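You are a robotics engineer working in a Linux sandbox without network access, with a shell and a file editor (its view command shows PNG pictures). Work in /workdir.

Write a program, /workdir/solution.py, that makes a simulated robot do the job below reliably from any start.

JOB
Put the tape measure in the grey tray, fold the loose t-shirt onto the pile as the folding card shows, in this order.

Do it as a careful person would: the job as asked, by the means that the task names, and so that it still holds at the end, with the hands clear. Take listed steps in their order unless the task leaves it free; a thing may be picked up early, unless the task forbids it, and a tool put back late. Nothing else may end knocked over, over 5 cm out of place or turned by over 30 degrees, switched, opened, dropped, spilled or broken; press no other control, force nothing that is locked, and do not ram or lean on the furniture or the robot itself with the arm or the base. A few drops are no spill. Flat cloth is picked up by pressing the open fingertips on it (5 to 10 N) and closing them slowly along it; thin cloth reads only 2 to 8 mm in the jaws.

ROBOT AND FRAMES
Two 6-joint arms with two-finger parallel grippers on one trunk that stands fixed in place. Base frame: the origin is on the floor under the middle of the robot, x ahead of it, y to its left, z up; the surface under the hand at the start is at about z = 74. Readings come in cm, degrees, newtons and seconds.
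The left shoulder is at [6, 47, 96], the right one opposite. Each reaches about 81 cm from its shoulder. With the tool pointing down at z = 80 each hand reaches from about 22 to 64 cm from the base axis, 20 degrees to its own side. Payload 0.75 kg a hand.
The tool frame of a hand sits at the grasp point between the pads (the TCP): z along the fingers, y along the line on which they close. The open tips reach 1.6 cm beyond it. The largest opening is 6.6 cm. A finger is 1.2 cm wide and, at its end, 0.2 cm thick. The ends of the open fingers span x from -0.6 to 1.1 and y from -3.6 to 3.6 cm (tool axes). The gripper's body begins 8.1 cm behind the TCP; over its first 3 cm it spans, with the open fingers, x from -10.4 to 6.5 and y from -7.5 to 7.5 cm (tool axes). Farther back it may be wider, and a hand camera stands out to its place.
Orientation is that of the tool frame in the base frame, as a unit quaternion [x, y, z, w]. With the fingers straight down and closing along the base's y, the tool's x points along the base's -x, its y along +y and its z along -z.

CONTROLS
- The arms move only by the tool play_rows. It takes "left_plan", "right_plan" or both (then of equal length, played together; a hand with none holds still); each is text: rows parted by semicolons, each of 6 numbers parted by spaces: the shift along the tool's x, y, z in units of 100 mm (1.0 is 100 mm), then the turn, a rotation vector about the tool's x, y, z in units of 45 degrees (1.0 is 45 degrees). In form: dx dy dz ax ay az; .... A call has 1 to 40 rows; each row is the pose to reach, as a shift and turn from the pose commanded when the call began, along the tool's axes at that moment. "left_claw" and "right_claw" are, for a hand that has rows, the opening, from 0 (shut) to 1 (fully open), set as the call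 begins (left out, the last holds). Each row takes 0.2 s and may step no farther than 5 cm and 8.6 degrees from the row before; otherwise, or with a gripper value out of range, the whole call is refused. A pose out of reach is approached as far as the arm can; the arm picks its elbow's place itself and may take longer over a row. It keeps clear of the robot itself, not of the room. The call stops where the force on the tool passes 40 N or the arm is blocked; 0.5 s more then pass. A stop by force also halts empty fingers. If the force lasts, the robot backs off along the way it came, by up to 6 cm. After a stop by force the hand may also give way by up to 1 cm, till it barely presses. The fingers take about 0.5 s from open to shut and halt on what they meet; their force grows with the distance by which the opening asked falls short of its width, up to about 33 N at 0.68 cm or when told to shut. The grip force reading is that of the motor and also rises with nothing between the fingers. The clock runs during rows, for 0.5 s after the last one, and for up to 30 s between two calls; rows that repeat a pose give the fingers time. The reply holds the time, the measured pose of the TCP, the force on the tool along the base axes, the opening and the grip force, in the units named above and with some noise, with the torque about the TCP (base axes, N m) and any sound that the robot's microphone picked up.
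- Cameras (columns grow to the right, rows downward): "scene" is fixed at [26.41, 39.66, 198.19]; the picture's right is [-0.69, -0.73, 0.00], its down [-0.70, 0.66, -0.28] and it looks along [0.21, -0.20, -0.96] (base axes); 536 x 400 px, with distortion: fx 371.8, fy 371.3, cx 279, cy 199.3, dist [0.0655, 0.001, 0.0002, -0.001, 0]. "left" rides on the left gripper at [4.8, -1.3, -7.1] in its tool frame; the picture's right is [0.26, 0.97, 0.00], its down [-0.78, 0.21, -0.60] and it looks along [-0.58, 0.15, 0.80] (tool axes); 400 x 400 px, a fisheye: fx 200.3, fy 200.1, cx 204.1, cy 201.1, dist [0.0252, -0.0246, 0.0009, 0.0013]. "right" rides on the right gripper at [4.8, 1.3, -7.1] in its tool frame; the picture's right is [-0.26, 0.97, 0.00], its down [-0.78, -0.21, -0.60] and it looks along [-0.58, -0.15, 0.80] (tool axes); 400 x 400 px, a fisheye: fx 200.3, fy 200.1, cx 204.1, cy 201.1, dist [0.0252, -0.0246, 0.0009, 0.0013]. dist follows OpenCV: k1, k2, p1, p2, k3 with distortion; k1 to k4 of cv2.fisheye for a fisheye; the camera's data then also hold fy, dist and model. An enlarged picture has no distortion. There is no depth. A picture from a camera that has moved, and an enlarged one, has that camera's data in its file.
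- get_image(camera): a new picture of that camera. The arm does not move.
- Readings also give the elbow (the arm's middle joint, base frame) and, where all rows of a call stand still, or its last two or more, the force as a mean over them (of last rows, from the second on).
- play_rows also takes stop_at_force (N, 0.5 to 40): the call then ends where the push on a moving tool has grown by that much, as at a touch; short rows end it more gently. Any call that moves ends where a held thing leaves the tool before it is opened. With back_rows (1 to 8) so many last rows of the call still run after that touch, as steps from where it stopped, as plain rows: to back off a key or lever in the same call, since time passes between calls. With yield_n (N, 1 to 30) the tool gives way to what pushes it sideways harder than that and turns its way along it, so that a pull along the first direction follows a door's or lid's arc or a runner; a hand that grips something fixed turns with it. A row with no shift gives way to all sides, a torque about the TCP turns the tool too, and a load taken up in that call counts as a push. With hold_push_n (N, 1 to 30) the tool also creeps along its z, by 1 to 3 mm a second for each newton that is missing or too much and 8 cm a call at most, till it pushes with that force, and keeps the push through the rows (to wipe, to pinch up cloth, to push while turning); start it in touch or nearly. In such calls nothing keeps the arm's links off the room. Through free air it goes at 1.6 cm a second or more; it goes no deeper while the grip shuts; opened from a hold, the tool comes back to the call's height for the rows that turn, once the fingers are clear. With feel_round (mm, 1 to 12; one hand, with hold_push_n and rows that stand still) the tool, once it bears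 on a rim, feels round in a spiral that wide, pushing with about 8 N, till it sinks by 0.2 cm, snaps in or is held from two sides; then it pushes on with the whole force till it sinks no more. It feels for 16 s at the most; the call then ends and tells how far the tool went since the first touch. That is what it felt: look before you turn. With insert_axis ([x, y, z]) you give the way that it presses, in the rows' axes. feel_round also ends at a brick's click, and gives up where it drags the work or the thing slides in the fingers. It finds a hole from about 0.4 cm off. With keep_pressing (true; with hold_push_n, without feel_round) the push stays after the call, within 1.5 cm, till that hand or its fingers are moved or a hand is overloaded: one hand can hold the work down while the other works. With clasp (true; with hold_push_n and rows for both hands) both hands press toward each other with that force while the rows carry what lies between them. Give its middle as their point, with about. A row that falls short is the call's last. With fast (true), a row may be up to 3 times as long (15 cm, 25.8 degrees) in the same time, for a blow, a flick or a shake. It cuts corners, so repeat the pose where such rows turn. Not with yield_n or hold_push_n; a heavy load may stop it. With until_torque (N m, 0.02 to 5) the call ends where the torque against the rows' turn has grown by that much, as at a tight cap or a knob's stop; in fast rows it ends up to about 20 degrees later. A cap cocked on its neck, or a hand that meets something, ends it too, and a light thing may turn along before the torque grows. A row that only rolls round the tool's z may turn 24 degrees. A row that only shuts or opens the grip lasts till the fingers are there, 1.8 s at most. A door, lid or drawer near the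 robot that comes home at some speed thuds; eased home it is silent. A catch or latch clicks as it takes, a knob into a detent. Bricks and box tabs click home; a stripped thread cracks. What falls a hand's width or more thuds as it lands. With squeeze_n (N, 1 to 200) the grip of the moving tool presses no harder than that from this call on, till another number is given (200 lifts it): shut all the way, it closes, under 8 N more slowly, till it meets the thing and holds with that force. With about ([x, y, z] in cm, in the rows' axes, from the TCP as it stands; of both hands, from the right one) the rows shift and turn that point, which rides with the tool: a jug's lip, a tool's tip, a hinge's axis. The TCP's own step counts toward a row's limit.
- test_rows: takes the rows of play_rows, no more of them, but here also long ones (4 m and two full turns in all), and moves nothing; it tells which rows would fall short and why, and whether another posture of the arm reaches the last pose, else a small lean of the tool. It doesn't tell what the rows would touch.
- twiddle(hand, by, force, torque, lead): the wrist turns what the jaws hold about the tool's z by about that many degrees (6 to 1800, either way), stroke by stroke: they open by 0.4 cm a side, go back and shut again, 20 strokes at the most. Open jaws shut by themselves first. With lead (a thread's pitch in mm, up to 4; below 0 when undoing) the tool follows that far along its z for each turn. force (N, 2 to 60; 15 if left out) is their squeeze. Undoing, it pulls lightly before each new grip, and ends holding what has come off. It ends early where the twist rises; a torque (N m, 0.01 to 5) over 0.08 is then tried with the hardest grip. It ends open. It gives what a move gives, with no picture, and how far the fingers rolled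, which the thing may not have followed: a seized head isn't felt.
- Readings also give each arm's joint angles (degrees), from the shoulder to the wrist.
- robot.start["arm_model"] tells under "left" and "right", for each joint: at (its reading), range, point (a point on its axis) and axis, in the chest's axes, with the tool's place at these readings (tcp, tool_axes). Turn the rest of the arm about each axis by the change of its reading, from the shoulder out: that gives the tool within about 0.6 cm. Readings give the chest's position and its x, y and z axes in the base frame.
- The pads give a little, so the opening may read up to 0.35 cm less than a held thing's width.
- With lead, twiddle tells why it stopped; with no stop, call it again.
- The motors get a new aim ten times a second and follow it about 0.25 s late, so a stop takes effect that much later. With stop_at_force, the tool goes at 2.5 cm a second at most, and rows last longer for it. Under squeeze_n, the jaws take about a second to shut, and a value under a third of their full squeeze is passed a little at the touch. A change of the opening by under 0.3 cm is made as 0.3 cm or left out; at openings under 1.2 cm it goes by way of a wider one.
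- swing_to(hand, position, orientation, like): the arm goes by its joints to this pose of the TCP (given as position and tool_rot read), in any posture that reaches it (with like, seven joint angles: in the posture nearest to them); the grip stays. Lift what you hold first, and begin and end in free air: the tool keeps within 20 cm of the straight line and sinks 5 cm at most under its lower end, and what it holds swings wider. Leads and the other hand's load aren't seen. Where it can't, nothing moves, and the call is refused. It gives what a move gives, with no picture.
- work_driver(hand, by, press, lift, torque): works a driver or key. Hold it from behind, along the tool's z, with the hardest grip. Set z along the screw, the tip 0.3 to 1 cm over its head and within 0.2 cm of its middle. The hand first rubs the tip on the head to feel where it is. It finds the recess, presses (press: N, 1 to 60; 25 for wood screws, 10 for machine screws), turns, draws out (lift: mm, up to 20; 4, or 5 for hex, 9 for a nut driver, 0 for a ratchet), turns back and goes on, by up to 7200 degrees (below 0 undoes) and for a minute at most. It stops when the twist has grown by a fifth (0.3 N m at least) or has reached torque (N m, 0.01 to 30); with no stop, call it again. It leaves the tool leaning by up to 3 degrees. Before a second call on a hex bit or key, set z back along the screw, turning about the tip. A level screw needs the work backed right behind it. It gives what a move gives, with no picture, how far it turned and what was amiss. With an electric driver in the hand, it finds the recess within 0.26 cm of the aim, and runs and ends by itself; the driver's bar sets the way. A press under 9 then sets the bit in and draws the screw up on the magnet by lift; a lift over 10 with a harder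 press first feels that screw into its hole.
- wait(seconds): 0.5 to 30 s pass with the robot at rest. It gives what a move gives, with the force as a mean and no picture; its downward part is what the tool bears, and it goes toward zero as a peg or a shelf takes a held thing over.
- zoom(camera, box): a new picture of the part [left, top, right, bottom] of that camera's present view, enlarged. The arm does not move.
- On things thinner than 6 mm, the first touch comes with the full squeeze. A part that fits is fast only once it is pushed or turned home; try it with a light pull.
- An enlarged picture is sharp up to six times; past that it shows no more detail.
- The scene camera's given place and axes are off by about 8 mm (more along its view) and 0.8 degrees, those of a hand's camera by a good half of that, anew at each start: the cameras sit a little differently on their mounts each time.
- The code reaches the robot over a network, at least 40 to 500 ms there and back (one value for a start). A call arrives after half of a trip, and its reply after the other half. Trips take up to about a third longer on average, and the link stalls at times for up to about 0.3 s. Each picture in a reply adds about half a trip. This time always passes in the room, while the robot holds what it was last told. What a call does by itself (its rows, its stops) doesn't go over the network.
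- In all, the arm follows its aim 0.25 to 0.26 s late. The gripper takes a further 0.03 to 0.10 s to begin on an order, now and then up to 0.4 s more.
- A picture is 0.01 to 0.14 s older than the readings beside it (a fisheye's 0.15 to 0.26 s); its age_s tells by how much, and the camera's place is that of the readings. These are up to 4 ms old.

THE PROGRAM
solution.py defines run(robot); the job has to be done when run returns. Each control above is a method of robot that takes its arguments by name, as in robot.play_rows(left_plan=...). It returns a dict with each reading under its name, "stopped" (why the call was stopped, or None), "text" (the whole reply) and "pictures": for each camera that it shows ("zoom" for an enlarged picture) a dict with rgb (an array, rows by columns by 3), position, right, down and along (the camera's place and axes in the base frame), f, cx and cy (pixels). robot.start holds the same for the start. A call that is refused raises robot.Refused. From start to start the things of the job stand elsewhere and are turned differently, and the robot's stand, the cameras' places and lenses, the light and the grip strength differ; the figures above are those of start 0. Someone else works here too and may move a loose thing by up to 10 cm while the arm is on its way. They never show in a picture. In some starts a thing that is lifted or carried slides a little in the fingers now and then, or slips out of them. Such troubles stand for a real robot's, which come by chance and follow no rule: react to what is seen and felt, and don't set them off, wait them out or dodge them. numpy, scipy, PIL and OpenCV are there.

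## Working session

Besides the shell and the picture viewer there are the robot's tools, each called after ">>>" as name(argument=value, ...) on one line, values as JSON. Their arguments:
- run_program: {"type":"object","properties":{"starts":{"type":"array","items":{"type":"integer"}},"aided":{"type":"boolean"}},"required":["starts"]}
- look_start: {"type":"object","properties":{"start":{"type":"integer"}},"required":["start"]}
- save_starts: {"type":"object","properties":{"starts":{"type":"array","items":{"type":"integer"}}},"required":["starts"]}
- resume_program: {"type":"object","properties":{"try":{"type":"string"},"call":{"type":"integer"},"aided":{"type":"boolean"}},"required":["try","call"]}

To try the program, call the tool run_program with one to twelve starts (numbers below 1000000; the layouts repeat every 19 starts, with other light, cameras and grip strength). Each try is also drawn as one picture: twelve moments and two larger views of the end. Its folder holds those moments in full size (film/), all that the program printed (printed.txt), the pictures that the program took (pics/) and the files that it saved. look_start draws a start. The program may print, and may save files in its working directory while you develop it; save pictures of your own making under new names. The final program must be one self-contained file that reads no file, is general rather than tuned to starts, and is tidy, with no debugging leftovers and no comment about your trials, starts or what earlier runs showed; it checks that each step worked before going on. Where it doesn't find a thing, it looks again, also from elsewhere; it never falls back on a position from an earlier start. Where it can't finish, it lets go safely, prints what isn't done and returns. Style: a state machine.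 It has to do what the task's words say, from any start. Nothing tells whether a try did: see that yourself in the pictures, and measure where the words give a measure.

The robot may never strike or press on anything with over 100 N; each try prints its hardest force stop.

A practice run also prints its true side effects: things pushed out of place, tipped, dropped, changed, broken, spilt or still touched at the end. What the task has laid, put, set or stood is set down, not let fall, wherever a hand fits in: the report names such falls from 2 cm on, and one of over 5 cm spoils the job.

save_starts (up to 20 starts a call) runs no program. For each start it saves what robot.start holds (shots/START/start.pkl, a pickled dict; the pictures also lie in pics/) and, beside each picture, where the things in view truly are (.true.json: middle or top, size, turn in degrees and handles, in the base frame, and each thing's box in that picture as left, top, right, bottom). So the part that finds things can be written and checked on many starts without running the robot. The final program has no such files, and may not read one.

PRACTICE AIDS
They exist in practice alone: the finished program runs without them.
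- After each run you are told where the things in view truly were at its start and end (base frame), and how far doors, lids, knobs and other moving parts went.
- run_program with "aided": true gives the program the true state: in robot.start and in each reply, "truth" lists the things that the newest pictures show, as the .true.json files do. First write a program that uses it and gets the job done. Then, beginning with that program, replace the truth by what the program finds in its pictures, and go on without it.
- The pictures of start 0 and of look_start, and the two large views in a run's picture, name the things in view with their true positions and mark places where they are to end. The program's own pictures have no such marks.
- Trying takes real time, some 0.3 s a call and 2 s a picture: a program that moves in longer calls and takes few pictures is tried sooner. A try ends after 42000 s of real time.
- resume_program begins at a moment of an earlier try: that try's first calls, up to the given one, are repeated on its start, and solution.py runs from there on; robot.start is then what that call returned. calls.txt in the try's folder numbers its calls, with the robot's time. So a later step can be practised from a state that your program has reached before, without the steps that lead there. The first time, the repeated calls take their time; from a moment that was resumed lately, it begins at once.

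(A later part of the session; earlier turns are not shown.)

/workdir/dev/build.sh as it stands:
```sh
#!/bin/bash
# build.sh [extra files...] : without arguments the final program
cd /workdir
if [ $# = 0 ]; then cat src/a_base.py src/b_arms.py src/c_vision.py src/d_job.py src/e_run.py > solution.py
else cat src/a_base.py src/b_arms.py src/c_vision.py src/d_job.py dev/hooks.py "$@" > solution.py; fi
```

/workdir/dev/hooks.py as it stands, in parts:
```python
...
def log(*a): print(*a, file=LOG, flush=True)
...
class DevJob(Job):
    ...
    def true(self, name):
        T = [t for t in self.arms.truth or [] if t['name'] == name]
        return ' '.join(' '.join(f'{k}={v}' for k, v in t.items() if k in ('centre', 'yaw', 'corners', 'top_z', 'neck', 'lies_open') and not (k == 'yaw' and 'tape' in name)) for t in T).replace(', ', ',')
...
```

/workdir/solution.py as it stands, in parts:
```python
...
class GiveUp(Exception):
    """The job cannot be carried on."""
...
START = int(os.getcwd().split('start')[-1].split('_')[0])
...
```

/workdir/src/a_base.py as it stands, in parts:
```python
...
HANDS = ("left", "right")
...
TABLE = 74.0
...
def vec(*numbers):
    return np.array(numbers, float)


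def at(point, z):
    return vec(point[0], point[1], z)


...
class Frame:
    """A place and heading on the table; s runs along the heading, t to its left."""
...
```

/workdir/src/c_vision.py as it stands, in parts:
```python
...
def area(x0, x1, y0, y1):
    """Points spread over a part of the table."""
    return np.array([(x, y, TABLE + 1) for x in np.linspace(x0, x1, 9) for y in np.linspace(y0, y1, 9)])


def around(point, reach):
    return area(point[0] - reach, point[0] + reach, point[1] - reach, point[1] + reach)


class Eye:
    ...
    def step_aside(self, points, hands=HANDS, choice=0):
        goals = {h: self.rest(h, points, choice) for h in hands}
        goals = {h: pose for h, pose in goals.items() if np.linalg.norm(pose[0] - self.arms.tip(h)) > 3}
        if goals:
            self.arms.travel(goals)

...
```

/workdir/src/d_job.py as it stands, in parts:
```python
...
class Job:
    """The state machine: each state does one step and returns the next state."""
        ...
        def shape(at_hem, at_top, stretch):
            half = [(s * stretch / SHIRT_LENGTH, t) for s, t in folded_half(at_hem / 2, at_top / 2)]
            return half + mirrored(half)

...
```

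```bash
cd /workdir; cat > dev/v_11.py <<'E'
#        BITE RIDGE DRAG TAUT slope open depth push
V = {31: (2.5, 4, 4, 0, 50, 5.5, 2.0, 10), 32: (2.0, 4, 2, 3, 50, 5.5, 3.0, 12), 33: (3.0, 3, 6, 0, 60, 6.6, 2.5, 8), 34: (2.0, 5, 4, 3, 45, 4.5, 3.0, 16),
     35: (2.5, 3, 2, 0, 60, 5.5, 3.0, 12), 36: (2.5, 5, 6, 3, 50, 6.6, 2.0, 10), 37: (2.0, 4, 4, 0, 55, 5.5, 2.5, 14), 38: (3.0, 4, 4, 3, 60, 6.6, 3.5, 8),
     39: (1.6, 4, 3, 0, 45, 5.5, 2.0, 12), 40: (2.5, 4, 5, 2, 55, 4.5, 2.0, 10), 41: (2.0, 3, 4, 0, 50, 6.6, 3.0, 16), 42: (2.5, 5, 3, 2, 55, 6.0, 2.5, 12)}
class J(DevJob):
    SNAP = 'all'
    BITE, RIDGE, DRAG, TAUT, PACKET_SLOPE, PACKET_OPENING, PACKET_DEPTH, PILE_PUSH = V.get(START, V[31])
    def enter(self, state):
        if self.tries[state.__name__] > (4 if state.__name__ == 'take_tape' else 3): raise GiveUp('dev limit')
        return super().enter(state)
def make(robot): return J(robot)
E
dev/build.sh dev/v_11.py; python3 -c "import ast;ast.parse(open('solution.py').read())"
```

```text
(no output)
```

>>> run_program(starts=[31,32,33,34,35,36,37,38,39,40,41,42], aided=true)

```text
start 31: the program ran to its end; ended at 19 s after 18 calls; force stops 0; side effects: none; picture: runs/011_start31/film.png
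truly, at the start (base frame, cm): tape measure middle [34.1, -13.6, 74.9], turned -41.0 degrees; works tray top [44.3, -25.5, 74.4], turned -70.0 degrees; blue t-shirt middle [49.1, 9.0, 74.2], its own corners (two of the hem, then the upper outer ends) [[24.3, 23.2, 74.2], [27.8, -9.9, 74.2], [63.2, -14.9, 74.3], [57.9, 35.3, 74.3]], the middle of its top edge [69.3, 11.2, 74.2], 100% lying open; grey tray middle [44.3, -25.5, 75.0], turned -70.0 degrees
truly, at the end (base frame, cm): tape measure middle [34.1, -13.6, 74.9], turned -41.0 degrees; works tray top [44.3, -25.5, 74.4], turned -70.0 degrees; blue t-shirt middle [49.1, 9.0, 74.2], its own corners (two of the hem, then the upper outer ends) [[24.3, 23.2, 74.2], [27.8, -9.9, 74.2], [63.2, -14.9, 74.3], [57.9, 35.3, 74.3]], the middle of its top edge [69.3, 11.2, 74.2], 100% lying open; grey tray middle [44.3, -25.5, 75.0], turned -70.0 degrees; folded blue t-shirt middle [44.4, 48.9, 77.1], turned -105.0 degrees; folded blue t-shirt middle [44.2, 49.2, 75.0], turned -107.0 degrees

start 32: the program ran to its end; ended at 21 s after 18 calls; force stops 0; side effects: none; picture: runs/011_start32/film.png
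truly, at the start (base frame, cm): tape measure middle [28.7, -18.5, 74.9], turned -78.0 degrees; works tray top [48.2, -28.9, 74.4], turned -59.0 degrees; blue t-shirt middle [49.1, 9.0, 74.2], its own corners (two of the hem, then the upper outer ends) [[24.3, 23.2, 74.2], [27.8, -9.9, 74.2], [63.2, -14.9, 74.3], [57.9, 35.3, 74.3]], the middle of its top edge [69.3, 11.2, 74.2], 100% lying open; grey tray middle [48.2, -28.9, 75.0], turned -59.0 degrees
truly, at the end (base frame, cm): tape measure middle [28.7, -18.5, 74.9], turned -78.0 degrees; works tray top [48.2, -28.9, 74.4], turned -59.0 degrees; blue t-shirt middle [49.1, 9.0, 74.2], its own corners (two of the hem, then the upper outer ends) [[24.3, 23.2, 74.2], [27.8, -9.9, 74.2], [63.2, -14.9, 74.3], [57.9, 35.3, 74.3]], the middle of its top edge [69.3, 11.2, 74.2], 100% lying open; folded blue t-shirt middle [43.6, 48.2, 77.1], turned -86.0 degrees; folded blue t-shirt middle [43.6, 48.7, 75.0], turned -88.0 degrees; grey tray middle [48.2, -28.9, 75.0], turned -59.0 degrees

start 33: the program ran to its end; ended at 20 s after 18 calls; force stops 0; side effects: none; picture: runs/011_start33/film.png
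truly, at the start (base frame, cm): tape measure middle [30.6, -15.7, 74.9], turned -79.0 degrees; works tray top [43.6, -26.7, 74.4], turned -72.0 degrees; blue t-shirt middle [49.1, 9.0, 74.2], its own corners (two of the hem, then the upper outer ends) [[24.3, 23.2, 74.2], [27.8, -9.9, 74.2], [63.2, -14.9, 74.3], [57.9, 35.3, 74.3]], the middle of its top edge [69.3, 11.2, 74.2], 100% lying open; grey tray middle [43.6, -26.7, 75.0], turned -72.0 degrees
truly, at the end (base frame, cm): tape measure middle [30.6, -15.7, 74.9], turned -79.0 degrees; works tray top [43.6, -26.7, 74.4], turned -72.0 degrees; blue t-shirt middle [49.1, 9.0, 74.2], its own corners (two of the hem, then the upper outer ends) [[24.3, 23.2, 74.2], [27.8, -9.9, 74.2], [63.2, -14.9, 74.3], [57.9, 35.3, 74.3]], the middle of its top edge [69.3, 11.2, 74.2], 100% lying open; grey tray middle [43.6, -26.7, 75.0], turned -72.0 degrees; folded blue t-shirt middle [39.1, 48.0, 77.1], turned -98.0 degrees; folded blue t-shirt middle [38.9, 47.7, 75.0], turned -101.0 degrees

start 34: the program ran to its end; ended at 18 s after 18 calls; force stops 0; side effects: none; picture: runs/011_start34/film.png
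truly, at the start (base frame, cm): tape measure middle [29.8, -14.2, 74.9], turned -65.0 degrees; works tray top [42.2, -30.0, 74.4], turned -126.0 degrees; blue t-shirt middle [49.1, 9.0, 74.2], its own corners (two of the hem, then the upper outer ends) [[24.3, 23.2, 74.2], [27.8, -9.9, 74.2], [63.2, -14.9, 74.3], [57.9, 35.3, 74.3]], the middle of its top edge [69.3, 11.2, 74.2], 100% lying open; grey tray middle [42.2, -30.0, 75.0], turned -126.0 degrees
truly, at the end (base frame, cm): tape measure middle [29.8, -14.2, 74.9], turned -65.0 degrees; works tray top [42.2, -30.0, 74.4], turned -126.0 degrees; blue t-shirt middle [49.1, 9.0, 74.2], its own corners (two of the hem, then the upper outer ends) [[24.3, 23.2, 74.2], [27.8, -9.9, 74.2], [63.2, -14.9, 74.3], [57.9, 35.3, 74.3]], the middle of its top edge [69.3, 11.2, 74.2], 100% lying open; folded blue t-shirt middle [50.3, 47.0, 77.1], turned -81.0 degrees; folded blue t-shirt middle [50.3, 47.9, 75.0], turned -83.0 degrees; grey tray middle [42.2, -30.0, 75.0], turned -126.0 degrees

start 35: the program ran to its end; ended at 22 s after 18 calls; force stops 0; side effects: none; picture: runs/011_start35/film.png
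truly, at the start (base frame, cm): tape measure middle [34.4, -14.0, 74.9], turned -44.0 degrees; works tray top [33.7, -26.7, 74.4], turned -79.0 degrees; blue t-shirt middle [49.1, 9.0, 74.2], its own corners (two of the hem, then the upper outer ends) [[24.3, 23.2, 74.2], [27.8, -9.9, 74.2], [63.2, -14.9, 74.3], [57.9, 35.3, 74.3]], the middle of its top edge [69.3, 11.2, 74.2], 100% lying open; grey tray middle [33.7, -26.7, 75.0], turned -79.0 degrees
truly, at the end (base frame, cm): tape measure middle [34.4, -14.0, 74.9], turned -44.0 degrees; works tray top [33.7, -26.7, 74.4], turned -79.0 degrees; blue t-shirt middle [49.1, 9.0, 74.2], its own corners (two of the hem, then the upper outer ends) [[24.3, 23.2, 74.2], [27.8, -9.9, 74.2], [63.2, -14.9, 74.3], [57.9, 35.3, 74.3]], the middle of its top edge [69.3, 11.2, 74.2], 100% lying open; grey tray middle [33.7, -26.7, 75.0], turned -79.0 degrees; folded blue t-shirt middle [46.3, 49.5, 77.1], turned -72.0 degrees; folded blue t-shirt middle [46.1, 50.2, 75.0], turned -75.0 degrees

start 36: the program ran to its end; ended at 18 s after 18 calls; force stops 0; side effects: none; picture: runs/011_start36/film.png
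truly, at the start (base frame, cm): tape measure middle [31.1, -20.7, 74.9], turned -89.0 degrees; works tray top [42.4, -27.5, 74.4], turned -63.0 degrees; blue t-shirt middle [49.1, 9.0, 74.2], its own corners (two of the hem, then the upper outer ends) [[24.3, 23.2, 74.2], [27.8, -9.9, 74.2], [63.2, -14.9, 74.3], [57.9, 35.3, 74.3]], the middle of its top edge [69.3, 11.2, 74.2], 100% lying open; grey tray middle [42.4, -27.5, 75.0], turned -63.0 degrees
truly, at the end (base frame, cm): tape measure middle [31.1, -20.7, 74.9], turned -89.0 degrees; works tray top [42.4, -27.5, 74.4], turned -63.0 degrees; blue t-shirt middle [49.1, 9.0, 74.2], its own corners (two of the hem, then the upper outer ends) [[24.3, 23.2, 74.2], [27.8, -9.9, 74.2], [63.2, -14.9, 74.3], [57.9, 35.3, 74.3]], the middle of its top edge [69.3, 11.2, 74.2], 100% lying open; folded blue t-shirt middle [38.7, 48.6, 77.1], turned -85.0 degrees; folded blue t-shirt middle [38.7, 49.2, 75.0], turned -88.0 degrees; grey tray middle [42.4, -27.5, 75.0], turned -63.0 degrees

start 37: the program ran to its end; ended at 18 s after 18 calls; force stops 0; side effects: none; picture: runs/011_start37/film.png
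truly, at the start (base frame, cm): tape measure middle [31.7, -23.5, 74.9], turned -62.0 degrees; works tray top [48.3, -25.2, 74.4], turned -83.0 degrees; blue t-shirt middle [49.1, 9.1, 74.2], its own corners (two of the hem, then the upper outer ends) [[24.3, 23.2, 74.2], [27.8, -9.9, 74.2], [63.2, -14.8, 74.3], [57.9, 35.4, 74.3]], the middle of its top edge [69.3, 11.2, 74.2], 100% lying open; grey tray middle [48.3, -25.2, 75.0], turned -83.0 degrees
truly, at the end (base frame, cm): tape measure middle [31.7, -23.5, 74.9], turned -62.0 degrees; works tray top [48.3, -25.2, 74.4], turned -83.0 degrees; blue t-shirt middle [49.1, 9.1, 74.2], its own corners (two of the hem, then the upper outer ends) [[24.3, 23.2, 74.2], [27.8, -9.9, 74.2], [63.2, -14.8, 74.3], [57.9, 35.4, 74.3]], the middle of its top edge [69.3, 11.2, 74.2], 100% lying open; grey tray middle [48.3, -25.2, 75.0], turned -83.0 degrees; folded blue t-shirt middle [47.3, 47.6, 77.1], turned -89.0 degrees; folded blue t-shirt middle [47.2, 47.9, 75.0], turned -92.0 degrees

start 38: the program ran to its end; ended at 24 s after 18 calls; force stops 0; side effects: none; picture: runs/011_start38/film.png
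truly, at the start (base frame, cm): tape measure middle [29.2, -17.6, 74.9], turned -51.0 degrees; works tray top [40.9, -30.4, 74.4], turned -58.0 degrees; blue t-shirt middle [49.1, 9.0, 74.2], its own corners (two of the hem, then the upper outer ends) [[24.3, 23.2, 74.2], [27.8, -9.9, 74.2], [63.2, -14.9, 74.3], [57.9, 35.3, 74.3]], the middle of its top edge [69.3, 11.2, 74.2], 100% lying open; grey tray middle [40.9, -30.4, 75.0], turned -58.0 degrees
truly, at the end (base frame, cm): tape measure middle [29.2, -17.6, 74.9], turned -51.0 degrees; works tray top [40.9, -30.4, 74.4], turned -58.0 degrees; blue t-shirt middle [49.1, 9.0, 74.2], its own corners (two of the hem, then the upper outer ends) [[24.3, 23.2, 74.2], [27.8, -9.9, 74.2], [63.2, -14.9, 74.3], [57.9, 35.3, 74.3]], the middle of its top edge [69.3, 11.2, 74.2], 100% lying open; folded blue t-shirt middle [41.7, 47.0, 77.1], turned -89.0 degrees; folded blue t-shirt middle [41.6, 47.4, 75.0], turned -91.0 degrees; grey tray middle [40.9, -30.4, 75.0], turned -58.0 degrees

start 39: the program ran to its end; ended at 24 s after 18 calls; force stops 0; side effects: none; picture: runs/011_start39/film.png
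truly, at the start (base frame, cm): tape measure middle [36.0, -22.0, 74.9], turned -80.0 degrees; works tray top [45.8, -24.9, 74.4], turned -93.0 degrees; blue t-shirt middle [49.1, 9.0, 74.2], its own corners (two of the hem, then the upper outer ends) [[24.3, 23.2, 74.2], [27.8, -9.9, 74.2], [63.2, -14.9, 74.3], [57.9, 35.3, 74.3]], the middle of its top edge [69.3, 11.2, 74.2], 100% lying open; grey tray middle [45.8, -24.9, 75.0], turned -93.0 degrees
truly, at the end (base frame, cm): tape measure middle [36.0, -22.0, 74.9], turned -80.0 degrees; works tray top [45.8, -24.9, 74.4], turned -93.0 degrees; blue t-shirt middle [49.1, 9.0, 74.2], its own corners (two of the hem, then the upper outer ends) [[24.3, 23.2, 74.2], [27.8, -9.9, 74.2], [63.2, -14.9, 74.3], [57.9, 35.3, 74.3]], the middle of its top edge [69.3, 11.2, 74.2], 100% lying open; folded blue t-shirt middle [39.8, 47.8, 77.1], turned -81.0 degrees; folded blue t-shirt middle [39.8, 48.7, 75.0], turned -83.0 degrees; grey tray middle [45.8, -24.9, 75.0], turned -93.0 degrees

start 40: the program ran to its end; ended at 25 s after 18 calls; force stops 0; side effects: none; picture: runs/011_start40/film.png
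truly, at the start (base frame, cm): tape measure middle [35.6, -25.0, 74.9], turned -83.0 degrees; works tray top [47.1, -25.8, 74.4], turned -68.0 degrees; blue t-shirt middle [49.1, 9.0, 74.2], its own corners (two of the hem, then the upper outer ends) [[24.3, 23.2, 74.2], [27.8, -9.9, 74.2], [63.2, -14.9, 74.3], [57.9, 35.3, 74.3]], the middle of its top edge [69.3, 11.2, 74.2], 100% lying open; grey tray middle [47.1, -25.8, 75.0], turned -68.0 degrees
truly, at the end (base frame, cm): tape measure middle [35.6, -25.0, 74.9], turned -83.0 degrees; works tray top [47.1, -25.8, 74.4], turned -68.0 degrees; blue t-shirt middle [49.1, 9.0, 74.2], its own corners (two of the hem, then the upper outer ends) [[24.3, 23.2, 74.2], [27.8, -9.9, 74.2], [63.2, -14.9, 74.3], [57.9, 35.3, 74.3]], the middle of its top edge [69.3, 11.2, 74.2], 100% lying open; grey tray middle [47.1, -25.8, 75.0], turned -68.0 degrees; folded blue t-shirt middle [39.8, 45.4, 77.1], turned -93.0 degrees; folded blue t-shirt middle [39.7, 45.4, 75.0], turned -96.0 degrees

start 41: the program ran to its end; ended at 25 s after 18 calls; force stops 0; side effects: none; picture: runs/011_start41/film.png
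truly, at the start (base frame, cm): tape measure middle [30.3, -22.2, 74.9], turned -56.0 degrees; works tray top [49.6, -28.9, 74.4], turned -79.0 degrees; blue t-shirt middle [49.1, 9.0, 74.2], its own corners (two of the hem, then the upper outer ends) [[24.3, 23.2, 74.2], [27.8, -9.9, 74.2], [63.2, -14.9, 74.3], [57.9, 35.3, 74.3]], the middle of its top edge [69.3, 11.2, 74.2], 100% lying open; grey tray middle [49.6, -28.9, 75.0], turned -79.0 degrees
truly, at the end (base frame, cm): tape measure middle [30.3, -22.2, 74.9], turned -56.0 degrees; works tray top [49.6, -28.9, 74.4], turned -79.0 degrees; blue t-shirt middle [49.1, 9.0, 74.2], its own corners (two of the hem, then the upper outer ends) [[24.3, 23.2, 74.2], [27.8, -9.9, 74.2], [63.2, -14.9, 74.3], [57.9, 35.3, 74.3]], the middle of its top edge [69.3, 11.2, 74.2], 100% lying open; grey tray middle [49.6, -28.9, 75.0], turned -79.0 degrees; folded blue t-shirt middle [43.4, 49.6, 77.1], turned -95.0 degrees; folded blue t-shirt middle [43.2, 49.5, 75.0], turned -98.0 degrees

start 42: the program ran to its end; ended at 18 s after 18 calls; force stops 0; side effects: none; picture: runs/011_start42/film.png
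truly, at the start (base frame, cm): tape measure middle [36.2, -20.1, 74.9], turned -60.0 degrees; works tray top [47.7, -25.5, 74.4], turned -70.0 degrees; blue t-shirt middle [49.1, 9.1, 74.2], its own corners (two of the hem, then the upper outer ends) [[24.3, 23.2, 74.2], [27.8, -9.9, 74.2], [63.2, -14.8, 74.3], [57.9, 35.4, 74.3]], the middle of its top edge [69.3, 11.2, 74.2], 100% lying open; grey tray middle [47.7, -25.5, 75.0], turned -70.0 degrees
truly, at the end (base frame, cm): tape measure middle [36.2, -20.1, 74.9], turned -60.0 degrees; works tray top [47.7, -25.5, 74.4], turned -70.0 degrees; blue t-shirt middle [49.1, 9.1, 74.2], its own corners (two of the hem, then the upper outer ends) [[24.3, 23.2, 74.2], [27.8, -9.9, 74.2], [63.2, -14.8, 74.3], [57.9, 35.4, 74.3]], the middle of its top edge [69.3, 11.2, 74.2], 100% lying open; grey tray middle [47.7, -25.5, 75.0], turned -70.0 degrees; folded blue t-shirt middle [39.9, 49.2, 77.1], turned -76.0 degrees; folded blue t-shirt middle [39.8, 50.2, 75.0], turned -79.0 degrees
```

```bash
cd /workdir; cat runs/011_start31/log.txt | cut -c1-250; grep -h "calibrated" runs/011_start*/log.txt | cut -c1-30; grep -h "  !" runs/011_start*/log.txt | cut -c1-200 | head
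```

```text
== calibrate #0 t=0.0 real=0
  shirt [29.9  6.3] 5.8 pile [47.9 49.5] centre=[44.4,48.9,77.1] yaw=-105.0 centre=[44.2,49.2,75.0] yaw=-107.0 lane None
  #18 calibrated 0.2 | l [47.7 20.8 87.8] F[ 7 -2 -4] w6.6 | r [49.1 -2.9 88.6] F[ 9  5 -2] w6.6
Traceback (most recent call last):
  File "solution.py", line 1115, in run
    try: job.run()
         ~~~~~~~^^
  File "solution.py", line 634, in run
    state = self.enter(state)
  File "solution.py", line 1127, in enter
    return super().enter(state)
           ~~~~~~~~~~~~~^^^^^^^
  File "solution.py", line 1095, in enter
    nxt = state()
  File "solution.py", line 746, in calibrate
    self.note("calibrated", misfit)
    ~~~~~~~~~^^^^^^^^^^^^^^^^^^^^^^
  File "solution.py", line 1110, in note
    if (self.name, tag) in self.SNAP or self.SNAP == 'all' and tag not in ('near', 'calibrated', 'carried', 'lowered', 'pressed', 'slack'):
       ^^^^^^^^^^^^^^^^^^^^^^^^^^^^^
TypeError: 'in <string>' requires string as left operand, not tuple

end 18.1 61
  #18 calibrated 0.2 | l [47.7
    self.note("calibrated", mi
    if (self.name, tag) in sel
  #18 calibrated 0.2 | l [47.9
    self.note("calibrated", mi
    if (self.name, tag) in sel
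  #18 calibrated 0.2 | l [44. 
    self.note("calibrated", mi
    if (self.name, tag) in sel
  #18 calibrated 0.2 | l [41.6
    self.note("calibrated", mi
    if (self.name, tag) in sel
  #18 calibrated 0.2 | l [42.8
    self.note("calibrated", mi
    if (self.name, tag) in sel
  #18 calibrated 0.2 | l [46.7
    self.note("calibrated", mi
    if (self.name, tag) in sel
  #18 calibrated 0.2 | l [46.4
    self.note("calibrated", mi
    if (self.name, tag) in sel
  #18 calibrated 0.2 | l [45.6
    self.note("calibrated", mi
    if (self.name, tag) in sel
  #18 calibrated 0.2 | l [41.9
    self.note("calibrated", mi
    if (self.name, tag) in sel
  #18 calibrated 0.2 | l [45.8
    self.note("calibrated", mi
    if (self.name, tag) in sel
  #18 calibrated 0.2 | l [42. 
    self.note("calibrated", mi
    if (self.name, tag) in sel
  #18 calibrated 0.2 | l [44.9
    self.note("calibrated", mi
    if (self.name, tag) in sel
```

```bash
cd /workdir; sed -i "s/if (self.name, tag) in self.SNAP or self.SNAP == 'all' and tag not in (\(.*\)):/if (tag not in (\1)) if self.SNAP == 'all' else (self.name, tag) in self.SNAP:/" dev/hooks.py; grep -n "SNAP" dev/hooks.py | cut -c1-200
cat > dev/smoke.py <<'E'
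class S(J):
    def holding(self, hands=HANDS): return True
    def see_cloth(self, height, shape, sizes):
        self.eye.step_aside(area(25, 68, -18, 32))
        P = np.array(shape(*sizes)); pts = np.vstack([np.linspace(a, b, 30) for a, b in zip(P, np.roll(P, -1, 0))])
        return np.array(sizes, float), 0, pts
    def see_pile(self, near, height=0, leave_out=()): self.eye.step_aside(around(near, 19)); return self.pile
    def calibrate(self):
        self.eye.calibrate = lambda *a: 0
        for h in HANDS: self.arms.joint_error[h] = vec(1, .3, -.3, 3, -1.5, -4); self.arms.offset[h] = vec(.5, -.5, .2)
        Job.calibrate(self); return self.take_tape
    def see_tape_and_tray(self):
        import json
        T = {t['name']: t for n in (0, 5, START % 19) for t in json.load(open(f'/workdir/shots/{n}/pics/000_scene.true.json'))['things']}
        self.tape = at(T['tape measure']['centre'] if self.tries['take_tape'] == 1 else self.tray.origin, TABLE); p = T['grey tray']; self.tray = Frame(p['centre'], p['yaw'])
        global find_tape; find_tape = lambda p: self.tape
    def has_tape(self): return True
    def see_spread_shirt(self):
        import json
        T = {t['name']: t for n in (0, 5, START % 19) for t in json.load(open(f'/workdir/shots/{n}/pics/000_scene.true.json'))['things']}
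        self.eye.step_aside(area(22, 74, -18, 62))
        self.shirt = Frame(vec(26.04, 6.65), 6); p = T['folded blue t-shirt']; self.pile = Frame(p['centre'], p['yaw'] + 90)
def make(robot): return S(robot)
E
cat > dev/smoke.sh <<'E'
#!/bin/bash
# smoke.sh variant : dry run, then leave the variant built
cd /workdir; dev/build.sh $1 dev/smoke.py; python3 dev/fake.py ${2:-31} 2>&1 | tail -${3:-8}; grep -A14 Traceback /tmp/fake/runs_start${2:-31}/log.txt | tail -8; tail -2 /tmp/fake/runs_start${2:-31}/log.txt | cut -c1-200; dev/build.sh $1
E
chmod +x dev/smoke.sh; dev/smoke.sh dev/v_11.py 32
```

```text
28:    SNAP = ()
49:        if (tag not in ('near', 'calibrated', 'carried', 'lowered', 'pressed', 'slack')) if self.SNAP == 'all' else (self.name, tag) in self.SNAP:
--- 32
call 53 left {'singular'} end [30.4 22.1 80.5] q [ -33.   14.  147. -124.   28.   67.]
call 58 right {'roll2'} end [ 49.7 -20.6  86.1] q [ 18.  32.  91.  46.  55. 169.]
call 81 left {'roll2'} end [49.4  7.1 79. ] q [-27.  55.  70. -64.  58. 173.]
call 82 left {'roll2'} end [49.4  7.1 79. ] q [-27.  55.  70. -64.  58. 173.]
call 84 left {'roll2'} end [49.4  7.1 79. ] q [-27.  55.  70. -64.  58. 173.]
call 85 left {'roll2'} end [50.2 11.6 88. ] q [-23.  43.  75. -59.  66. 168.]
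    clock 174.6
== return_pile #123 t=173.1 real=2
end 174.6 2
```

>>> run_program(starts=[31,32,33,34,35,36,37,38,39,40,41,42], aided=true)

```text
start 31: the program ran to its end; ended at 184 s after 123 calls; force stops 0; side effects: works pile was pushed out of place; works pile is still touched; picture: runs/012_start31/film.png
truly, at the start (base frame, cm): tape measure middle [34.1, -13.6, 74.9], turned -41.0 degrees; works tray top [44.3, -25.5, 74.4], turned -70.0 degrees; blue t-shirt middle [49.1, 9.0, 74.2], its own corners (two of the hem, then the upper outer ends) [[24.3, 23.2, 74.2], [27.8, -9.9, 74.2], [63.2, -14.9, 74.3], [57.9, 35.3, 74.3]], the middle of its top edge [69.3, 11.2, 74.2], 100% lying open; grey tray middle [44.3, -25.5, 75.0], turned -70.0 degrees
truly, at the end (base frame, cm): tape measure middle [44.6, -25.4, 75.3], turned 29.0 degrees; works tray top [44.3, -25.5, 74.4], turned -70.0 degrees; blue t-shirt middle [55.7, -2.2, 75.4], its own corners (two of the hem, then the upper outer ends) [[50.7, 5.7, 75.2], [53.0, -10.0, 75.8], [54.4, 0.4, 75.9], [52.4, -6.9, 75.3]], the middle of its top edge [40.5, -3.7, 75.5], 35% lying open; grey tray middle [44.3, -25.5, 75.0], turned -70.0 degrees

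start 32: the program ran to its end; ended at 47 s after 33 calls; force stops 0; side effects: none; picture: runs/012_start32/film.png
truly, at the start (base frame, cm): tape measure middle [28.7, -18.5, 74.9], turned -78.0 degrees; works tray top [48.2, -28.9, 74.4], turned -59.0 degrees; blue t-shirt middle [49.1, 9.0, 74.2], its own corners (two of the hem, then the upper outer ends) [[24.3, 23.2, 74.2], [27.8, -9.9, 74.2], [63.2, -14.9, 74.3], [57.9, 35.3, 74.3]], the middle of its top edge [69.3, 11.2, 74.2], 100% lying open; grey tray middle [48.2, -28.9, 75.0], turned -59.0 degrees
truly, at the end (base frame, cm): tape measure middle [28.7, -18.5, 74.9], turned -78.0 degrees; works tray top [48.2, -28.9, 74.4], turned -59.0 degrees; blue t-shirt middle [49.1, 9.0, 74.2], its own corners (two of the hem, then the upper outer ends) [[24.3, 23.2, 74.2], [27.8, -9.9, 74.2], [63.2, -14.9, 74.3], [57.9, 35.3, 74.3]], the middle of its top edge [69.3, 11.2, 74.2], 100% lying open; folded blue t-shirt middle [43.6, 48.2, 77.1], turned -86.0 degrees; folded blue t-shirt middle [43.6, 48.7, 75.0], turned -88.0 degrees; grey tray middle [48.2, -28.9, 75.0], turned -59.0 degrees

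start 33: the program ran to its end; ended at 210 s after 141 calls; force stops 0; side effects: works pile was pushed out of place; picture: runs/012_start33/film.png
truly, at the start (base frame, cm): tape measure middle [30.6, -15.7, 74.9], turned -79.0 degrees; works tray top [43.6, -26.7, 74.4], turned -72.0 degrees; blue t-shirt middle [49.1, 9.0, 74.2], its own corners (two of the hem, then the upper outer ends) [[24.3, 23.2, 74.2], [27.8, -9.9, 74.2], [63.2, -14.9, 74.3], [57.9, 35.3, 74.3]], the middle of its top edge [69.3, 11.2, 74.2], 100% lying open; grey tray middle [43.6, -26.7, 75.0], turned -72.0 degrees
truly, at the end (base frame, cm): tape measure middle [44.0, -26.4, 75.3], turned -20.0 degrees; works tray top [43.6, -26.7, 74.4], turned -72.0 degrees; blue t-shirt middle [45.5, 37.9, 78.6], its own corners (two of the hem, then the upper outer ends) [[42.6, 47.0, 79.8], [46.8, 31.3, 81.4], [52.7, 39.1, 76.2], [50.6, 35.5, 80.3]], the middle of its top edge [53.7, 32.4, 74.2], 29% lying open; grey tray middle [43.6, -26.7, 75.0], turned -72.0 degrees

start 34: the program ran to its end; ended at 113 s after 76 calls; force stops 1, the hardest at 40 N; side effects: none; picture: runs/012_start34/film.png
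truly, at the start (base frame, cm): tape measure middle [29.8, -14.2, 74.9], turned -65.0 degrees; works tray top [42.2, -30.0, 74.4], turned -126.0 degrees; blue t-shirt middle [49.1, 9.0, 74.2], its own corners (two of the hem, then the upper outer ends) [[24.3, 23.2, 74.2], [27.8, -9.9, 74.2], [63.2, -14.9, 74.3], [57.9, 35.3, 74.3]], the middle of its top edge [69.3, 11.2, 74.2], 100% lying open; grey tray middle [42.2, -30.0, 75.0], turned -126.0 degrees
truly, at the end (base frame, cm): tape measure middle [42.8, -30.0, 75.3], turned -49.0 degrees; works tray top [42.2, -30.0, 74.4], turned -126.0 degrees; blue t-shirt middle [48.5, 10.7, 74.3], its own corners (two of the hem, then the upper outer ends) [[23.3, 23.2, 74.2], [28.2, -9.1, 74.2], [64.0, -11.6, 74.2], [57.5, 35.3, 74.2]], the middle of its top edge [68.1, 14.5, 74.2], 100% lying open; folded blue t-shirt middle [50.3, 47.0, 77.1], turned -81.0 degrees; folded blue t-shirt middle [50.3, 47.9, 75.0], turned -83.0 degrees

start 35: the program ran to its end; ended at 207 s after 122 calls; force stops 0; side effects: works pile was pushed out of place; works tee is still touched; picture: runs/012_start35/film.png
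truly, at the start (base frame, cm): tape measure middle [34.4, -14.0, 74.9], turned -44.0 degrees; works tray top [33.7, -26.7, 74.4], turned -79.0 degrees; blue t-shirt middle [49.1, 9.0, 74.2], its own corners (two of the hem, then the upper outer ends) [[24.3, 23.2, 74.2], [27.8, -9.9, 74.2], [63.2, -14.9, 74.3], [57.9, 35.3, 74.3]], the middle of its top edge [69.3, 11.2, 74.2], 100% lying open; grey tray middle [33.7, -26.7, 75.0], turned -79.0 degrees
truly, at the end (base frame, cm): tape measure middle [33.6, -26.6, 75.3], turned -121.0 degrees; works tray top [33.7, -26.7, 74.4], turned -79.0 degrees; blue t-shirt middle [49.6, -4.2, 85.7], its own corners (two of the hem, then the upper outer ends) [[58.1, -0.2, 74.5], [52.8, -13.3, 79.2], [51.8, -14.0, 86.0], [49.1, -2.0, 87.9]], the middle of its top edge [45.6, -3.7, 101.8], 20% lying open; folded blue t-shirt middle [29.2, 3.3, 77.1], turned -90.0 degrees; folded blue t-shirt middle [29.1, 3.6, 75.0], turned -93.0 degrees; grey tray middle [33.7, -26.7, 75.0], turned -79.0 degrees

start 36: the program ran to its end; ended at 169 s after 114 calls; force stops 0; side effects: works pile was pushed out of place; works pile is still touched; picture: runs/012_start36/film.png
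truly, at the start (base frame, cm): tape measure middle [31.1, -20.7, 74.9], turned -89.0 degrees; works tray top [42.4, -27.5, 74.4], turned -63.0 degrees; blue t-shirt middle [49.1, 9.0, 74.2], its own corners (two of the hem, then the upper outer ends) [[24.3, 23.2, 74.2], [27.8, -9.9, 74.2], [63.2, -14.9, 74.3], [57.9, 35.3, 74.3]], the middle of its top edge [69.3, 11.2, 74.2], 100% lying open; grey tray middle [42.4, -27.5, 75.0], turned -63.0 degrees
truly, at the end (base frame, cm): tape measure middle [43.1, -27.7, 75.3], turned -31.0 degrees; works tray top [42.4, -27.5, 74.4], turned -63.0 degrees; blue t-shirt middle [55.7, -1.9, 75.7], its own corners (two of the hem, then the upper outer ends) [[53.1, 2.0, 75.9], [52.5, -11.3, 75.3], [56.1, 3.3, 75.9], [52.9, -2.7, 76.2]], the middle of its top edge [40.5, -1.3, 74.2], 34% lying open; grey tray middle [42.4, -27.5, 75.0], turned -63.0 degrees

start 37: the program ran to its end; ended at 162 s after 113 calls; force stops 0; side effects: works pile was pushed out of place; works pile is still touched; picture: runs/012_start37/film.png
truly, at the start (base frame, cm): tape measure middle [31.7, -23.5, 74.9], turned -62.0 degrees; works tray top [48.3, -25.2, 74.4], turned -83.0 degrees; blue t-shirt middle [49.1, 9.1, 74.2], its own corners (two of the hem, then the upper outer ends) [[24.3, 23.2, 74.2], [27.8, -9.9, 74.2], [63.2, -14.8, 74.3], [57.9, 35.4, 74.3]], the middle of its top edge [69.3, 11.2, 74.2], 100% lying open; grey tray middle [48.3, -25.2, 75.0], turned -83.0 degrees
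truly, at the end (base frame, cm): tape measure middle [48.6, -25.0, 75.3], turned -49.0 degrees; works tray top [48.3, -25.2, 74.4], turned -83.0 degrees; blue t-shirt middle [54.7, 0.1, 75.3], its own corners (two of the hem, then the upper outer ends) [[50.6, 6.5, 74.9], [51.7, -6.6, 76.0], [51.1, 4.3, 76.1], [48.6, -5.1, 74.6]], the middle of its top edge [40.9, 0.6, 74.2], 32% lying open; grey tray middle [48.3, -25.2, 75.0], turned -83.0 degrees

start 38: the program ran to its end; ended at 219 s after 128 calls; force stops 0; side effects: works pile was pushed out of place; picture: runs/012_start38/film.png
truly, at the start (base frame, cm): tape measure middle [29.2, -17.6, 74.9], turned -51.0 degrees; works tray top [40.9, -30.4, 74.4], turned -58.0 degrees; blue t-shirt middle [49.1, 9.0, 74.2], its own corners (two of the hem, then the upper outer ends) [[24.3, 23.2, 74.2], [27.8, -9.9, 74.2], [63.2, -14.9, 74.3], [57.9, 35.3, 74.3]], the middle of its top edge [69.3, 11.2, 74.2], 100% lying open; grey tray middle [40.9, -30.4, 75.0], turned -58.0 degrees
truly, at the end (base frame, cm): tape measure middle [41.0, -30.7, 75.3], turned 26.0 degrees; works tray top [40.9, -30.4, 74.4], turned -58.0 degrees; blue t-shirt middle [55.0, 1.9, 75.3], its own corners (two of the hem, then the upper outer ends) [[51.0, 6.1, 76.2], [50.7, -5.7, 74.5], [52.2, 6.2, 75.1], [48.1, -4.4, 74.9]], the middle of its top edge [42.5, 0.6, 74.3], 29% lying open; folded blue t-shirt middle [31.8, 0.6, 77.1], turned -160.0 degrees; folded blue t-shirt middle [32.3, 1.0, 75.0], turned -162.0 degrees; grey tray middle [40.9, -30.4, 75.0], turned -58.0 degrees

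start 39: the program ran to its end; ended at 222 s after 129 calls; force stops 0; side effects: works pile was pushed out of place; picture: runs/012_start39/film.png
truly, at the start (base frame, cm): tape measure middle [36.0, -22.0, 74.9], turned -80.0 degrees; works tray top [45.8, -24.9, 74.4], turned -93.0 degrees; blue t-shirt middle [49.1, 9.0, 74.2], its own corners (two of the hem, then the upper outer ends) [[24.3, 23.2, 74.2], [27.8, -9.9, 74.2], [63.2, -14.9, 74.3], [57.9, 35.3, 74.3]], the middle of its top edge [69.3, 11.2, 74.2], 100% lying open; grey tray middle [45.8, -24.9, 75.0], turned -93.0 degrees
truly, at the end (base frame, cm): tape measure middle [45.7, -24.9, 75.3], turned -63.0 degrees; works tray top [45.8, -24.9, 74.4], turned -93.0 degrees; blue t-shirt middle [55.2, 0.1, 75.3], its own corners (two of the hem, then the upper outer ends) [[52.7, 3.4, 75.3], [51.7, -6.1, 75.4], [50.9, 3.4, 75.1], [49.0, -5.7, 74.6]], the middle of its top edge [41.5, 0.5, 74.2], 32% lying open; folded blue t-shirt middle [28.6, 4.2, 76.8], turned -163.0 degrees; folded blue t-shirt middle [29.5, 4.5, 75.0], turned -165.0 degrees; grey tray middle [45.8, -24.9, 75.0], turned -93.0 degrees

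start 40: the program ran to its end; ended at 257 s after 143 calls; force stops 0; side effects: works pile was pushed out of place; picture: runs/012_start40/film.png
truly, at the start (base frame, cm): tape measure middle [35.6, -25.0, 74.9], turned -83.0 degrees; works tray top [47.1, -25.8, 74.4], turned -68.0 degrees; blue t-shirt middle [49.1, 9.0, 74.2], its own corners (two of the hem, then the upper outer ends) [[24.3, 23.2, 74.2], [27.8, -9.9, 74.2], [63.2, -14.9, 74.3], [57.9, 35.3, 74.3]], the middle of its top edge [69.3, 11.2, 74.2], 100% lying open; grey tray middle [47.1, -25.8, 75.0], turned -68.0 degrees
truly, at the end (base frame, cm): tape measure middle [47.6, -25.7, 75.3], turned -57.0 degrees; works tray top [47.1, -25.8, 74.4], turned -68.0 degrees; blue t-shirt middle [39.2, 43.5, 78.9], its own corners (two of the hem, then the upper outer ends) [[44.3, 33.4, 76.0], [27.1, 29.2, 74.2], [34.1, 47.0, 78.8], [42.3, 46.8, 78.9]], the middle of its top edge [41.0, 33.8, 77.5], 33% lying open; grey tray middle [47.1, -25.8, 75.0], turned -68.0 degrees; folded blue t-shirt middle [37.5, 46.0, 77.1], turned -167.0 degrees; folded blue t-shirt middle [38.5, 46.1, 75.0], turned -169.0 degrees

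start 41: the program ran to its end; ended at 276 s after 149 calls; force stops 0; side effects: works pile was pushed out of place; picture: runs/012_start41/film.png
truly, at the start (base frame, cm): tape measure middle [30.3, -22.2, 74.9], turned -56.0 degrees; works tray top [49.6, -28.9, 74.4], turned -79.0 degrees; blue t-shirt middle [49.1, 9.0, 74.2], its own corners (two of the hem, then the upper outer ends) [[24.3, 23.2, 74.2], [27.8, -9.9, 74.2], [63.2, -14.9, 74.3], [57.9, 35.3, 74.3]], the middle of its top edge [69.3, 11.2, 74.2], 100% lying open; grey tray middle [49.6, -28.9, 75.0], turned -79.0 degrees
truly, at the end (base frame, cm): tape measure middle [49.6, -29.4, 75.3], turned -27.0 degrees; works tray top [49.6, -28.9, 74.4], turned -80.0 degrees; blue t-shirt middle [30.5, 2.3, 80.5], its own corners (two of the hem, then the upper outer ends) [[36.1, 4.1, 79.3], [38.1, -8.1, 79.0], [30.0, 10.3, 79.0], [29.7, 2.1, 82.3]], the middle of its top edge [39.2, -4.7, 80.8], 25% lying open; grey tray middle [49.6, -28.9, 75.0], turned -80.0 degrees

start 42: the program ran to its end; ended at 104 s after 71 calls; force stops 0; side effects: none; picture: runs/012_start42/film.png
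truly, at the start (base frame, cm): tape measure middle [36.2, -20.1, 74.9], turned -60.0 degrees; works tray top [47.7, -25.5, 74.4], turned -70.0 degrees; blue t-shirt middle [49.1, 9.1, 74.2], its own corners (two of the hem, then the upper outer ends) [[24.3, 23.2, 74.2], [27.8, -9.9, 74.2], [63.2, -14.8, 74.3], [57.9, 35.4, 74.3]], the middle of its top edge [69.3, 11.2, 74.2], 100% lying open; grey tray middle [47.7, -25.5, 75.0], turned -70.0 degrees
truly, at the end (base frame, cm): tape measure middle [48.1, -25.4, 75.3], turned -14.0 degrees; works tray top [47.7, -25.5, 74.4], turned -70.0 degrees; blue t-shirt middle [50.8, 10.6, 74.3], its own corners (two of the hem, then the upper outer ends) [[25.5, 23.5, 74.2], [30.7, -9.3, 74.2], [66.5, -11.2, 74.2], [60.8, 33.7, 74.2]], the middle of its top edge [70.1, 15.0, 74.2], 99% lying open; folded blue t-shirt middle [39.9, 49.2, 77.1], turned -76.0 degrees; folded blue t-shirt middle [39.8, 50.2, 75.0], turned -79.0 degrees
```

```bash
cd /workdir; cut -c1-250 runs/012_start33/log.txt; ls runs/012_start33/*.png | xargs -n1 basename | tr '\n' ' '
```

```text
== calibrate #0 t=0.0 real=0
  shirt [26.   6.3] 6.9 pile [37.8 48.2] centre=[39.1,48.0,77.1] yaw=-98.0 centre=[38.9,47.7,75.0] yaw=-101.0 lane None
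  #18 calibrated 0.2 | l [44.1 21.1 87.9] F[ 8 -2 -4] w6.6 | r [44.8 -3.  89. ] F[ 6  4 -3] w6.6
  joints {l:[-0.4 -0.  -0.2  0.1  1.3 -0.9] r:[ 0.1 -0.   0.1  2.8 -0.6  1.2]}
== take_tape #18 t=19.4 real=59
  tape [ 30.5 -15.2] centre=[30.6,-15.7,74.9] tray [ 43.7 -26.3] 108 centre=[43.6,-26.7,75.0] yaw=-72.0
  #26 near [ 30.4 -15.6  74. ] [ 30.5 -15.2  74. ] | l [44.  21.1 88.1] F[ 4 -1 -2] w6.6 | r [ 30.2 -15.3  76.8] F[-1 -2  3] w6.6
== put_tape #28 t=37.9 real=98
  #30 carried | l [44.  21.1 88.1] F[ 1 -1 -1] w6.6 | r [ 43.4 -26.   78.6] F[-6 -3  0] w4.85
  #32 lowered 75.0 | l [44.  21.1 88.1] F[ 3  0 -2] w6.6 | r [ 44.  -26.3  75.2] F[ 0 -1  3] w4.85
== take_tape #34 t=45.9 real=119
  tape [ 44.1 -26.1] centre=[44.0,-26.4,75.3] tray [ 43.7 -26.4] 108 centre=[43.6,-26.7,75.0] yaw=-72.0
== spread_face_down #37 t=48.5 real=126
  shirt [25.4  6.9] 6.3 pile [37.6 49. ] centre=[39.1,48.0,77.1] yaw=-98.0 centre=[38.9,47.7,75.0] yaw=-101.0 lane 8.5
  #44 pinched | l [65.5 21.1 74.7] F[ 5 -4 10] w0.41 | r [26.  17.3 74.5] F[4 6 8] w0.22
  #46 raised | l [64.5 21.6 75.2] F[ 1 -1 -6] w0.38 | r [25.5 16.4 74.9] F[ 1  3 -5] w0.22
  #48 hanging | l [ 21.6  26.8 114.5] F[ 4 -6  4] w0.36 | r [ 21.4 -13.7 115.1] F[2 5 0] w0.19
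  #50 laid | l [62.6 26.6 76.6] F[-16   5   1] w0.36 | r [ 62.9 -12.6  76.3] F[-15  -4   3] w0.19
== fold_near_side #53 t=78.5 real=944
  seen [ 49.3 -11.6  74. ] 71.3 [15.7  1.4] 2.8 | centre=[51.9,10.0,74.7] corners=[[64.4,-14.4,74.2],[63.5,27.8,75.6],[40.0,23.2,75.0],[34.5,-6.1,75.4]] top_z=77.3 lies_open=0.73 neck=[55.8,29.5,74.2]
  #60 pinched {l:[29.5 18.3] r:[ 2.1 14.2]} | l [41.8 21.8 74.4] F[ 0  0 11] w0.36 | r [36.9 -4.3 74.5] F[-1 -1 10] w0.29
  #62 raised | l [41.5 22.3 78.1] F[ 2 -1 -2] w0.31 | r [36.3 -5.6 77.4] F[ 4  5 -5] w0.29
  #64 folded | l [55.3 17.5 76.7] F[-12   4   3] w0.31 | r [48.  -8.9 77.5] F[-4 -3  2] w0.29
== swing_strip #67 t=98.1 real=1475
  seen [ 52.4 -12.6  74. ] 84.0 [22.9 11.4 41.3] 0.6 | centre=[53.8,8.5,75.1] corners=[[43.0,-11.4,74.4],[64.0,-14.2,74.2],[61.1,27.7,75.8],[50.6,28.0,74.6]] top_z=79.0 lies_open=0.49 neck=[53.5,28.4,74.2]
  #73 pressed | l [60.3 15.5 75.1] F[-20  12   5] w5.02 | r [49.  -2.3 74.9] F[-7 -7  7] w4.99
  #74 slid | l [35.6  4.9 74.6] F[-4  7  7] w4.99 | r [54.4 -4.  75.1] F[9 8 8] w4.99
== swing_strip #76 t=114.4 real=1873
  seen [64.2  0.1 74. ] 178.7 [23.3 12.  41.3] 0.8 | centre=[43.3,-1.1,75.0] corners=[[62.8,-11.8,74.6],[65.6,10.3,74.2],[23.9,5.1,75.7],[24.0,-5.4,75.2]] top_z=79.0 lies_open=0.49 neck=[23.6,-2.6,74.2]
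== fold_hem #78 t=116.8 real=1887
  seen [64.2  0.1 74. ] 178.7 [23.3 11.9 41.2] 0.8 | centre=[43.3,-1.1,75.0] corners=[[62.8,-11.8,74.6],[65.6,10.3,74.2],[23.9,5.1,75.7],[24.0,-5.4,75.2]] top_z=79.0 lies_open=0.49 neck=[23.6,-2.6,74.2]
  #83 pressed | l [60.8 11.8 75.5] F[-12   6  10] w2.98 | r [ 60.3 -11.3  75.6] F[-11  -5   8] w2.98
  #84 slid | l [62.   8.1 75.5] F[-11   5   4] w3.0 | r [61.8 -7.8 75.6] F[-10  -5   4] w3.0
  #86 scooped {l:-11.1 r:10.9} | l [62.   8.  75.5] F[-7  4  2] w0.29 | r [61.7 -7.5 75.6] F[-8 -4  4] w0.48
  #88 raised | l [61.6  9.  76.1] F[ 8 -4 -6] w0.29 | r [61.2 -8.7 76.2] F[12  6 -7] w0.48
  #90 up | l [67.   9.3 96.9] F[ 2 -1 -4] w0.29 | r [66.8 -8.5 96.4] F[ 3  2 -5] w0.48
  #93 folded | l [52.8  9.5 77.3] F[2 0 2] w0.29 | r [52.6 -8.3 77.5] F[-1 -1  2] w0.46
== fetch_pile #96 t=142.8 real=2537
  seen [54.3 -0.4 74. ] 180.7 [23.9 22.4] 3.4 | centre=[57.2,-1.0,75.5] corners=[[43.8,-5.6,75.0],[66.5,-10.4,75.8],[66.1,10.7,75.1],[43.3,5.2,75.8]] top_z=78.4 lies_open=0.32 neck=[43.2,-2.5,74.2]
  pile [37.6 48.9 74. ] 171.5 [21.9 17.9] | centre=[39.1,48.0,77.1] yaw=-98.0 centre=[38.9,47.7,75.0] yaw=-101.0 | 
  #104 pressed | l [37.6 49.1 77.8] F[1 1 8] w6.58 | r [ 49.2 -62.1  95.7] F[ 5 -2  0] w1.85
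  #105 slid | l [29.3  4.4 77.5] F[-3 10 11] w6.53 | r [ 49.2 -62.   95.8] F[ 4 -2 -1] w1.85
== fetch_pile #107 t=162.6 real=2681
  seen [56.8 -0.4 74. ] 180.4 [19.1 22.5] 2.5 | centre=[57.2,-1.0,75.5] corners=[[43.8,-5.6,75.0],[66.5,-10.4,75.8],[66.1,10.7,75.1],[43.3,5.2,75.7]] top_z=78.4 lies_open=0.32 neck=[43.2,-2.5,74.2]
  pile [30.5  4.4 74. ] 179.0 [20.5 18.6] |  | 
== stack #110 t=165.2 real=2693
  seen [58.  -0.4 74. ] 180.8 [16.7 22.5] 1.3 | centre=[57.2,-1.0,75.5] corners=[[43.8,-5.6,75.0],[66.5,-10.4,75.8],[66.1,10.7,75.1],[43.3,5.2,75.7]] top_z=78.4 lies_open=0.32 neck=[43.2,-2.5,74.2]
  #115 pressed | l [53.4 11.1 77.3] F[-9  6  8] w6.55 | r [ 53.5 -11.7  77.4] F[-8 -4  8] w6.55
  #116 slid | l [52.8  7.8 77.3] F[-8  5  4] w6.58 | r [52.9 -7.7 77.4] F[-7 -4  5] w6.6
  #118 scooped {l:-11.6 r:11.0} | l [52.5  7.4 77.2] F[-2  2  2] w0.22 | r [52.7 -7.4 77.4] F[-5 -3  4] w0.38
  #120 raised | l [52.2  8.3 77.5] F[ 9 -3 -6] w0.22 | r [52.4 -8.5 77.4] F[ 8  4 -7] w0.38
  #122 hanging | l [55.4  8.4 94.9] F[13 -5 -3] w0.22 | r [55.9 -8.3 94.9] F[12  6 -3] w0.36
  #124 over | l [23.  13.1 95.6] F[ 6 -3 -3] w0.22 | r [22.7 -3.4 95.4] F[ 4  5 -4] w0.36
  #127 laid | l [36.  13.1 80.3] F[-5  1  3] w0.22 | r [35.7 -3.7 80.2] F[-4 -3  4] w0.36
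== return_pile #130 t=189.9 real=3491
  pile [33.1  3.7 74. ] 273.3 [19.1 23.7] | centre=[31.2,4.1,77.1] yaw=-91.0 centre=[31.0,4.4,75.0] yaw=-93.0 | centre=[37.5,2.0,78.7] corners=[[27.3,-8.7,77.2],[44.8,-6.1,74.2],[46.0,10.0,74.8],[27.2,15.6,76.7]] top_z=82.4 lies_open=0.3 neck=[42.9,-
  #136 pressed | l [33.4  3.2 81.7] F[ 1 -1  2] w6.6 | r [ 26.8 -22.5  96.2] F[ 3  2 -1] w3.14
  #137 slid | l [37.7 47.5 78.6] F[-2 -6 14] w6.6 | r [ 26.8 -22.5  96.3] F[ 2  3 -1] w3.14
== return_pile #139 t=206.9 real=3909
  pile [39.3 38.7 74. ] 13.4 [25.5 21.1] |  | centre=[45.5,37.9,78.6] corners=[[36.8,26.7,79.4],[57.0,30.3,74.6],[52.7,45.9,75.1],[32.3,47.1,76.7]] top_z=82.4 lies_open=0.29 neck=[53.7,32.4,74.2]
end 209.3 3927
film.png v01_calibrate.png v02_spread_face_down.png v03_spread_face_down-pinched.png v04_spread_face_down-raised.png v05_spread_face_down-hanging.png v06_spread_face_down-laid.png v07_fold_near_side.png v08_fold_near_side-pinched.png v09_fold_near_side-raised.png v10_fold_near_side-folded.png v11_swing_strip.png v12_swing_strip-slid.png v13_swing_strip.png v14_fold_hem.png v15_fold_hem-slid.png v16_fold_hem-scooped.png v17_fold_hem-raised.png v18_fold_hem-up.png v19_fold_hem-folded.png v20_fetch_pile.png v21_fetch_pile.png v22_fetch_pile-slid.png v23_fetch_pile.png v24_fetch_pile.png v25_stack.png v26_stack-slid.png v27_stack-scooped.png v28_stack-raised.png v29_stack-hanging.png v30_stack-over.png v31_stack-laid.png v32_return_pile.png v33_return_pile-slid.png v34_return_pile.png 
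```

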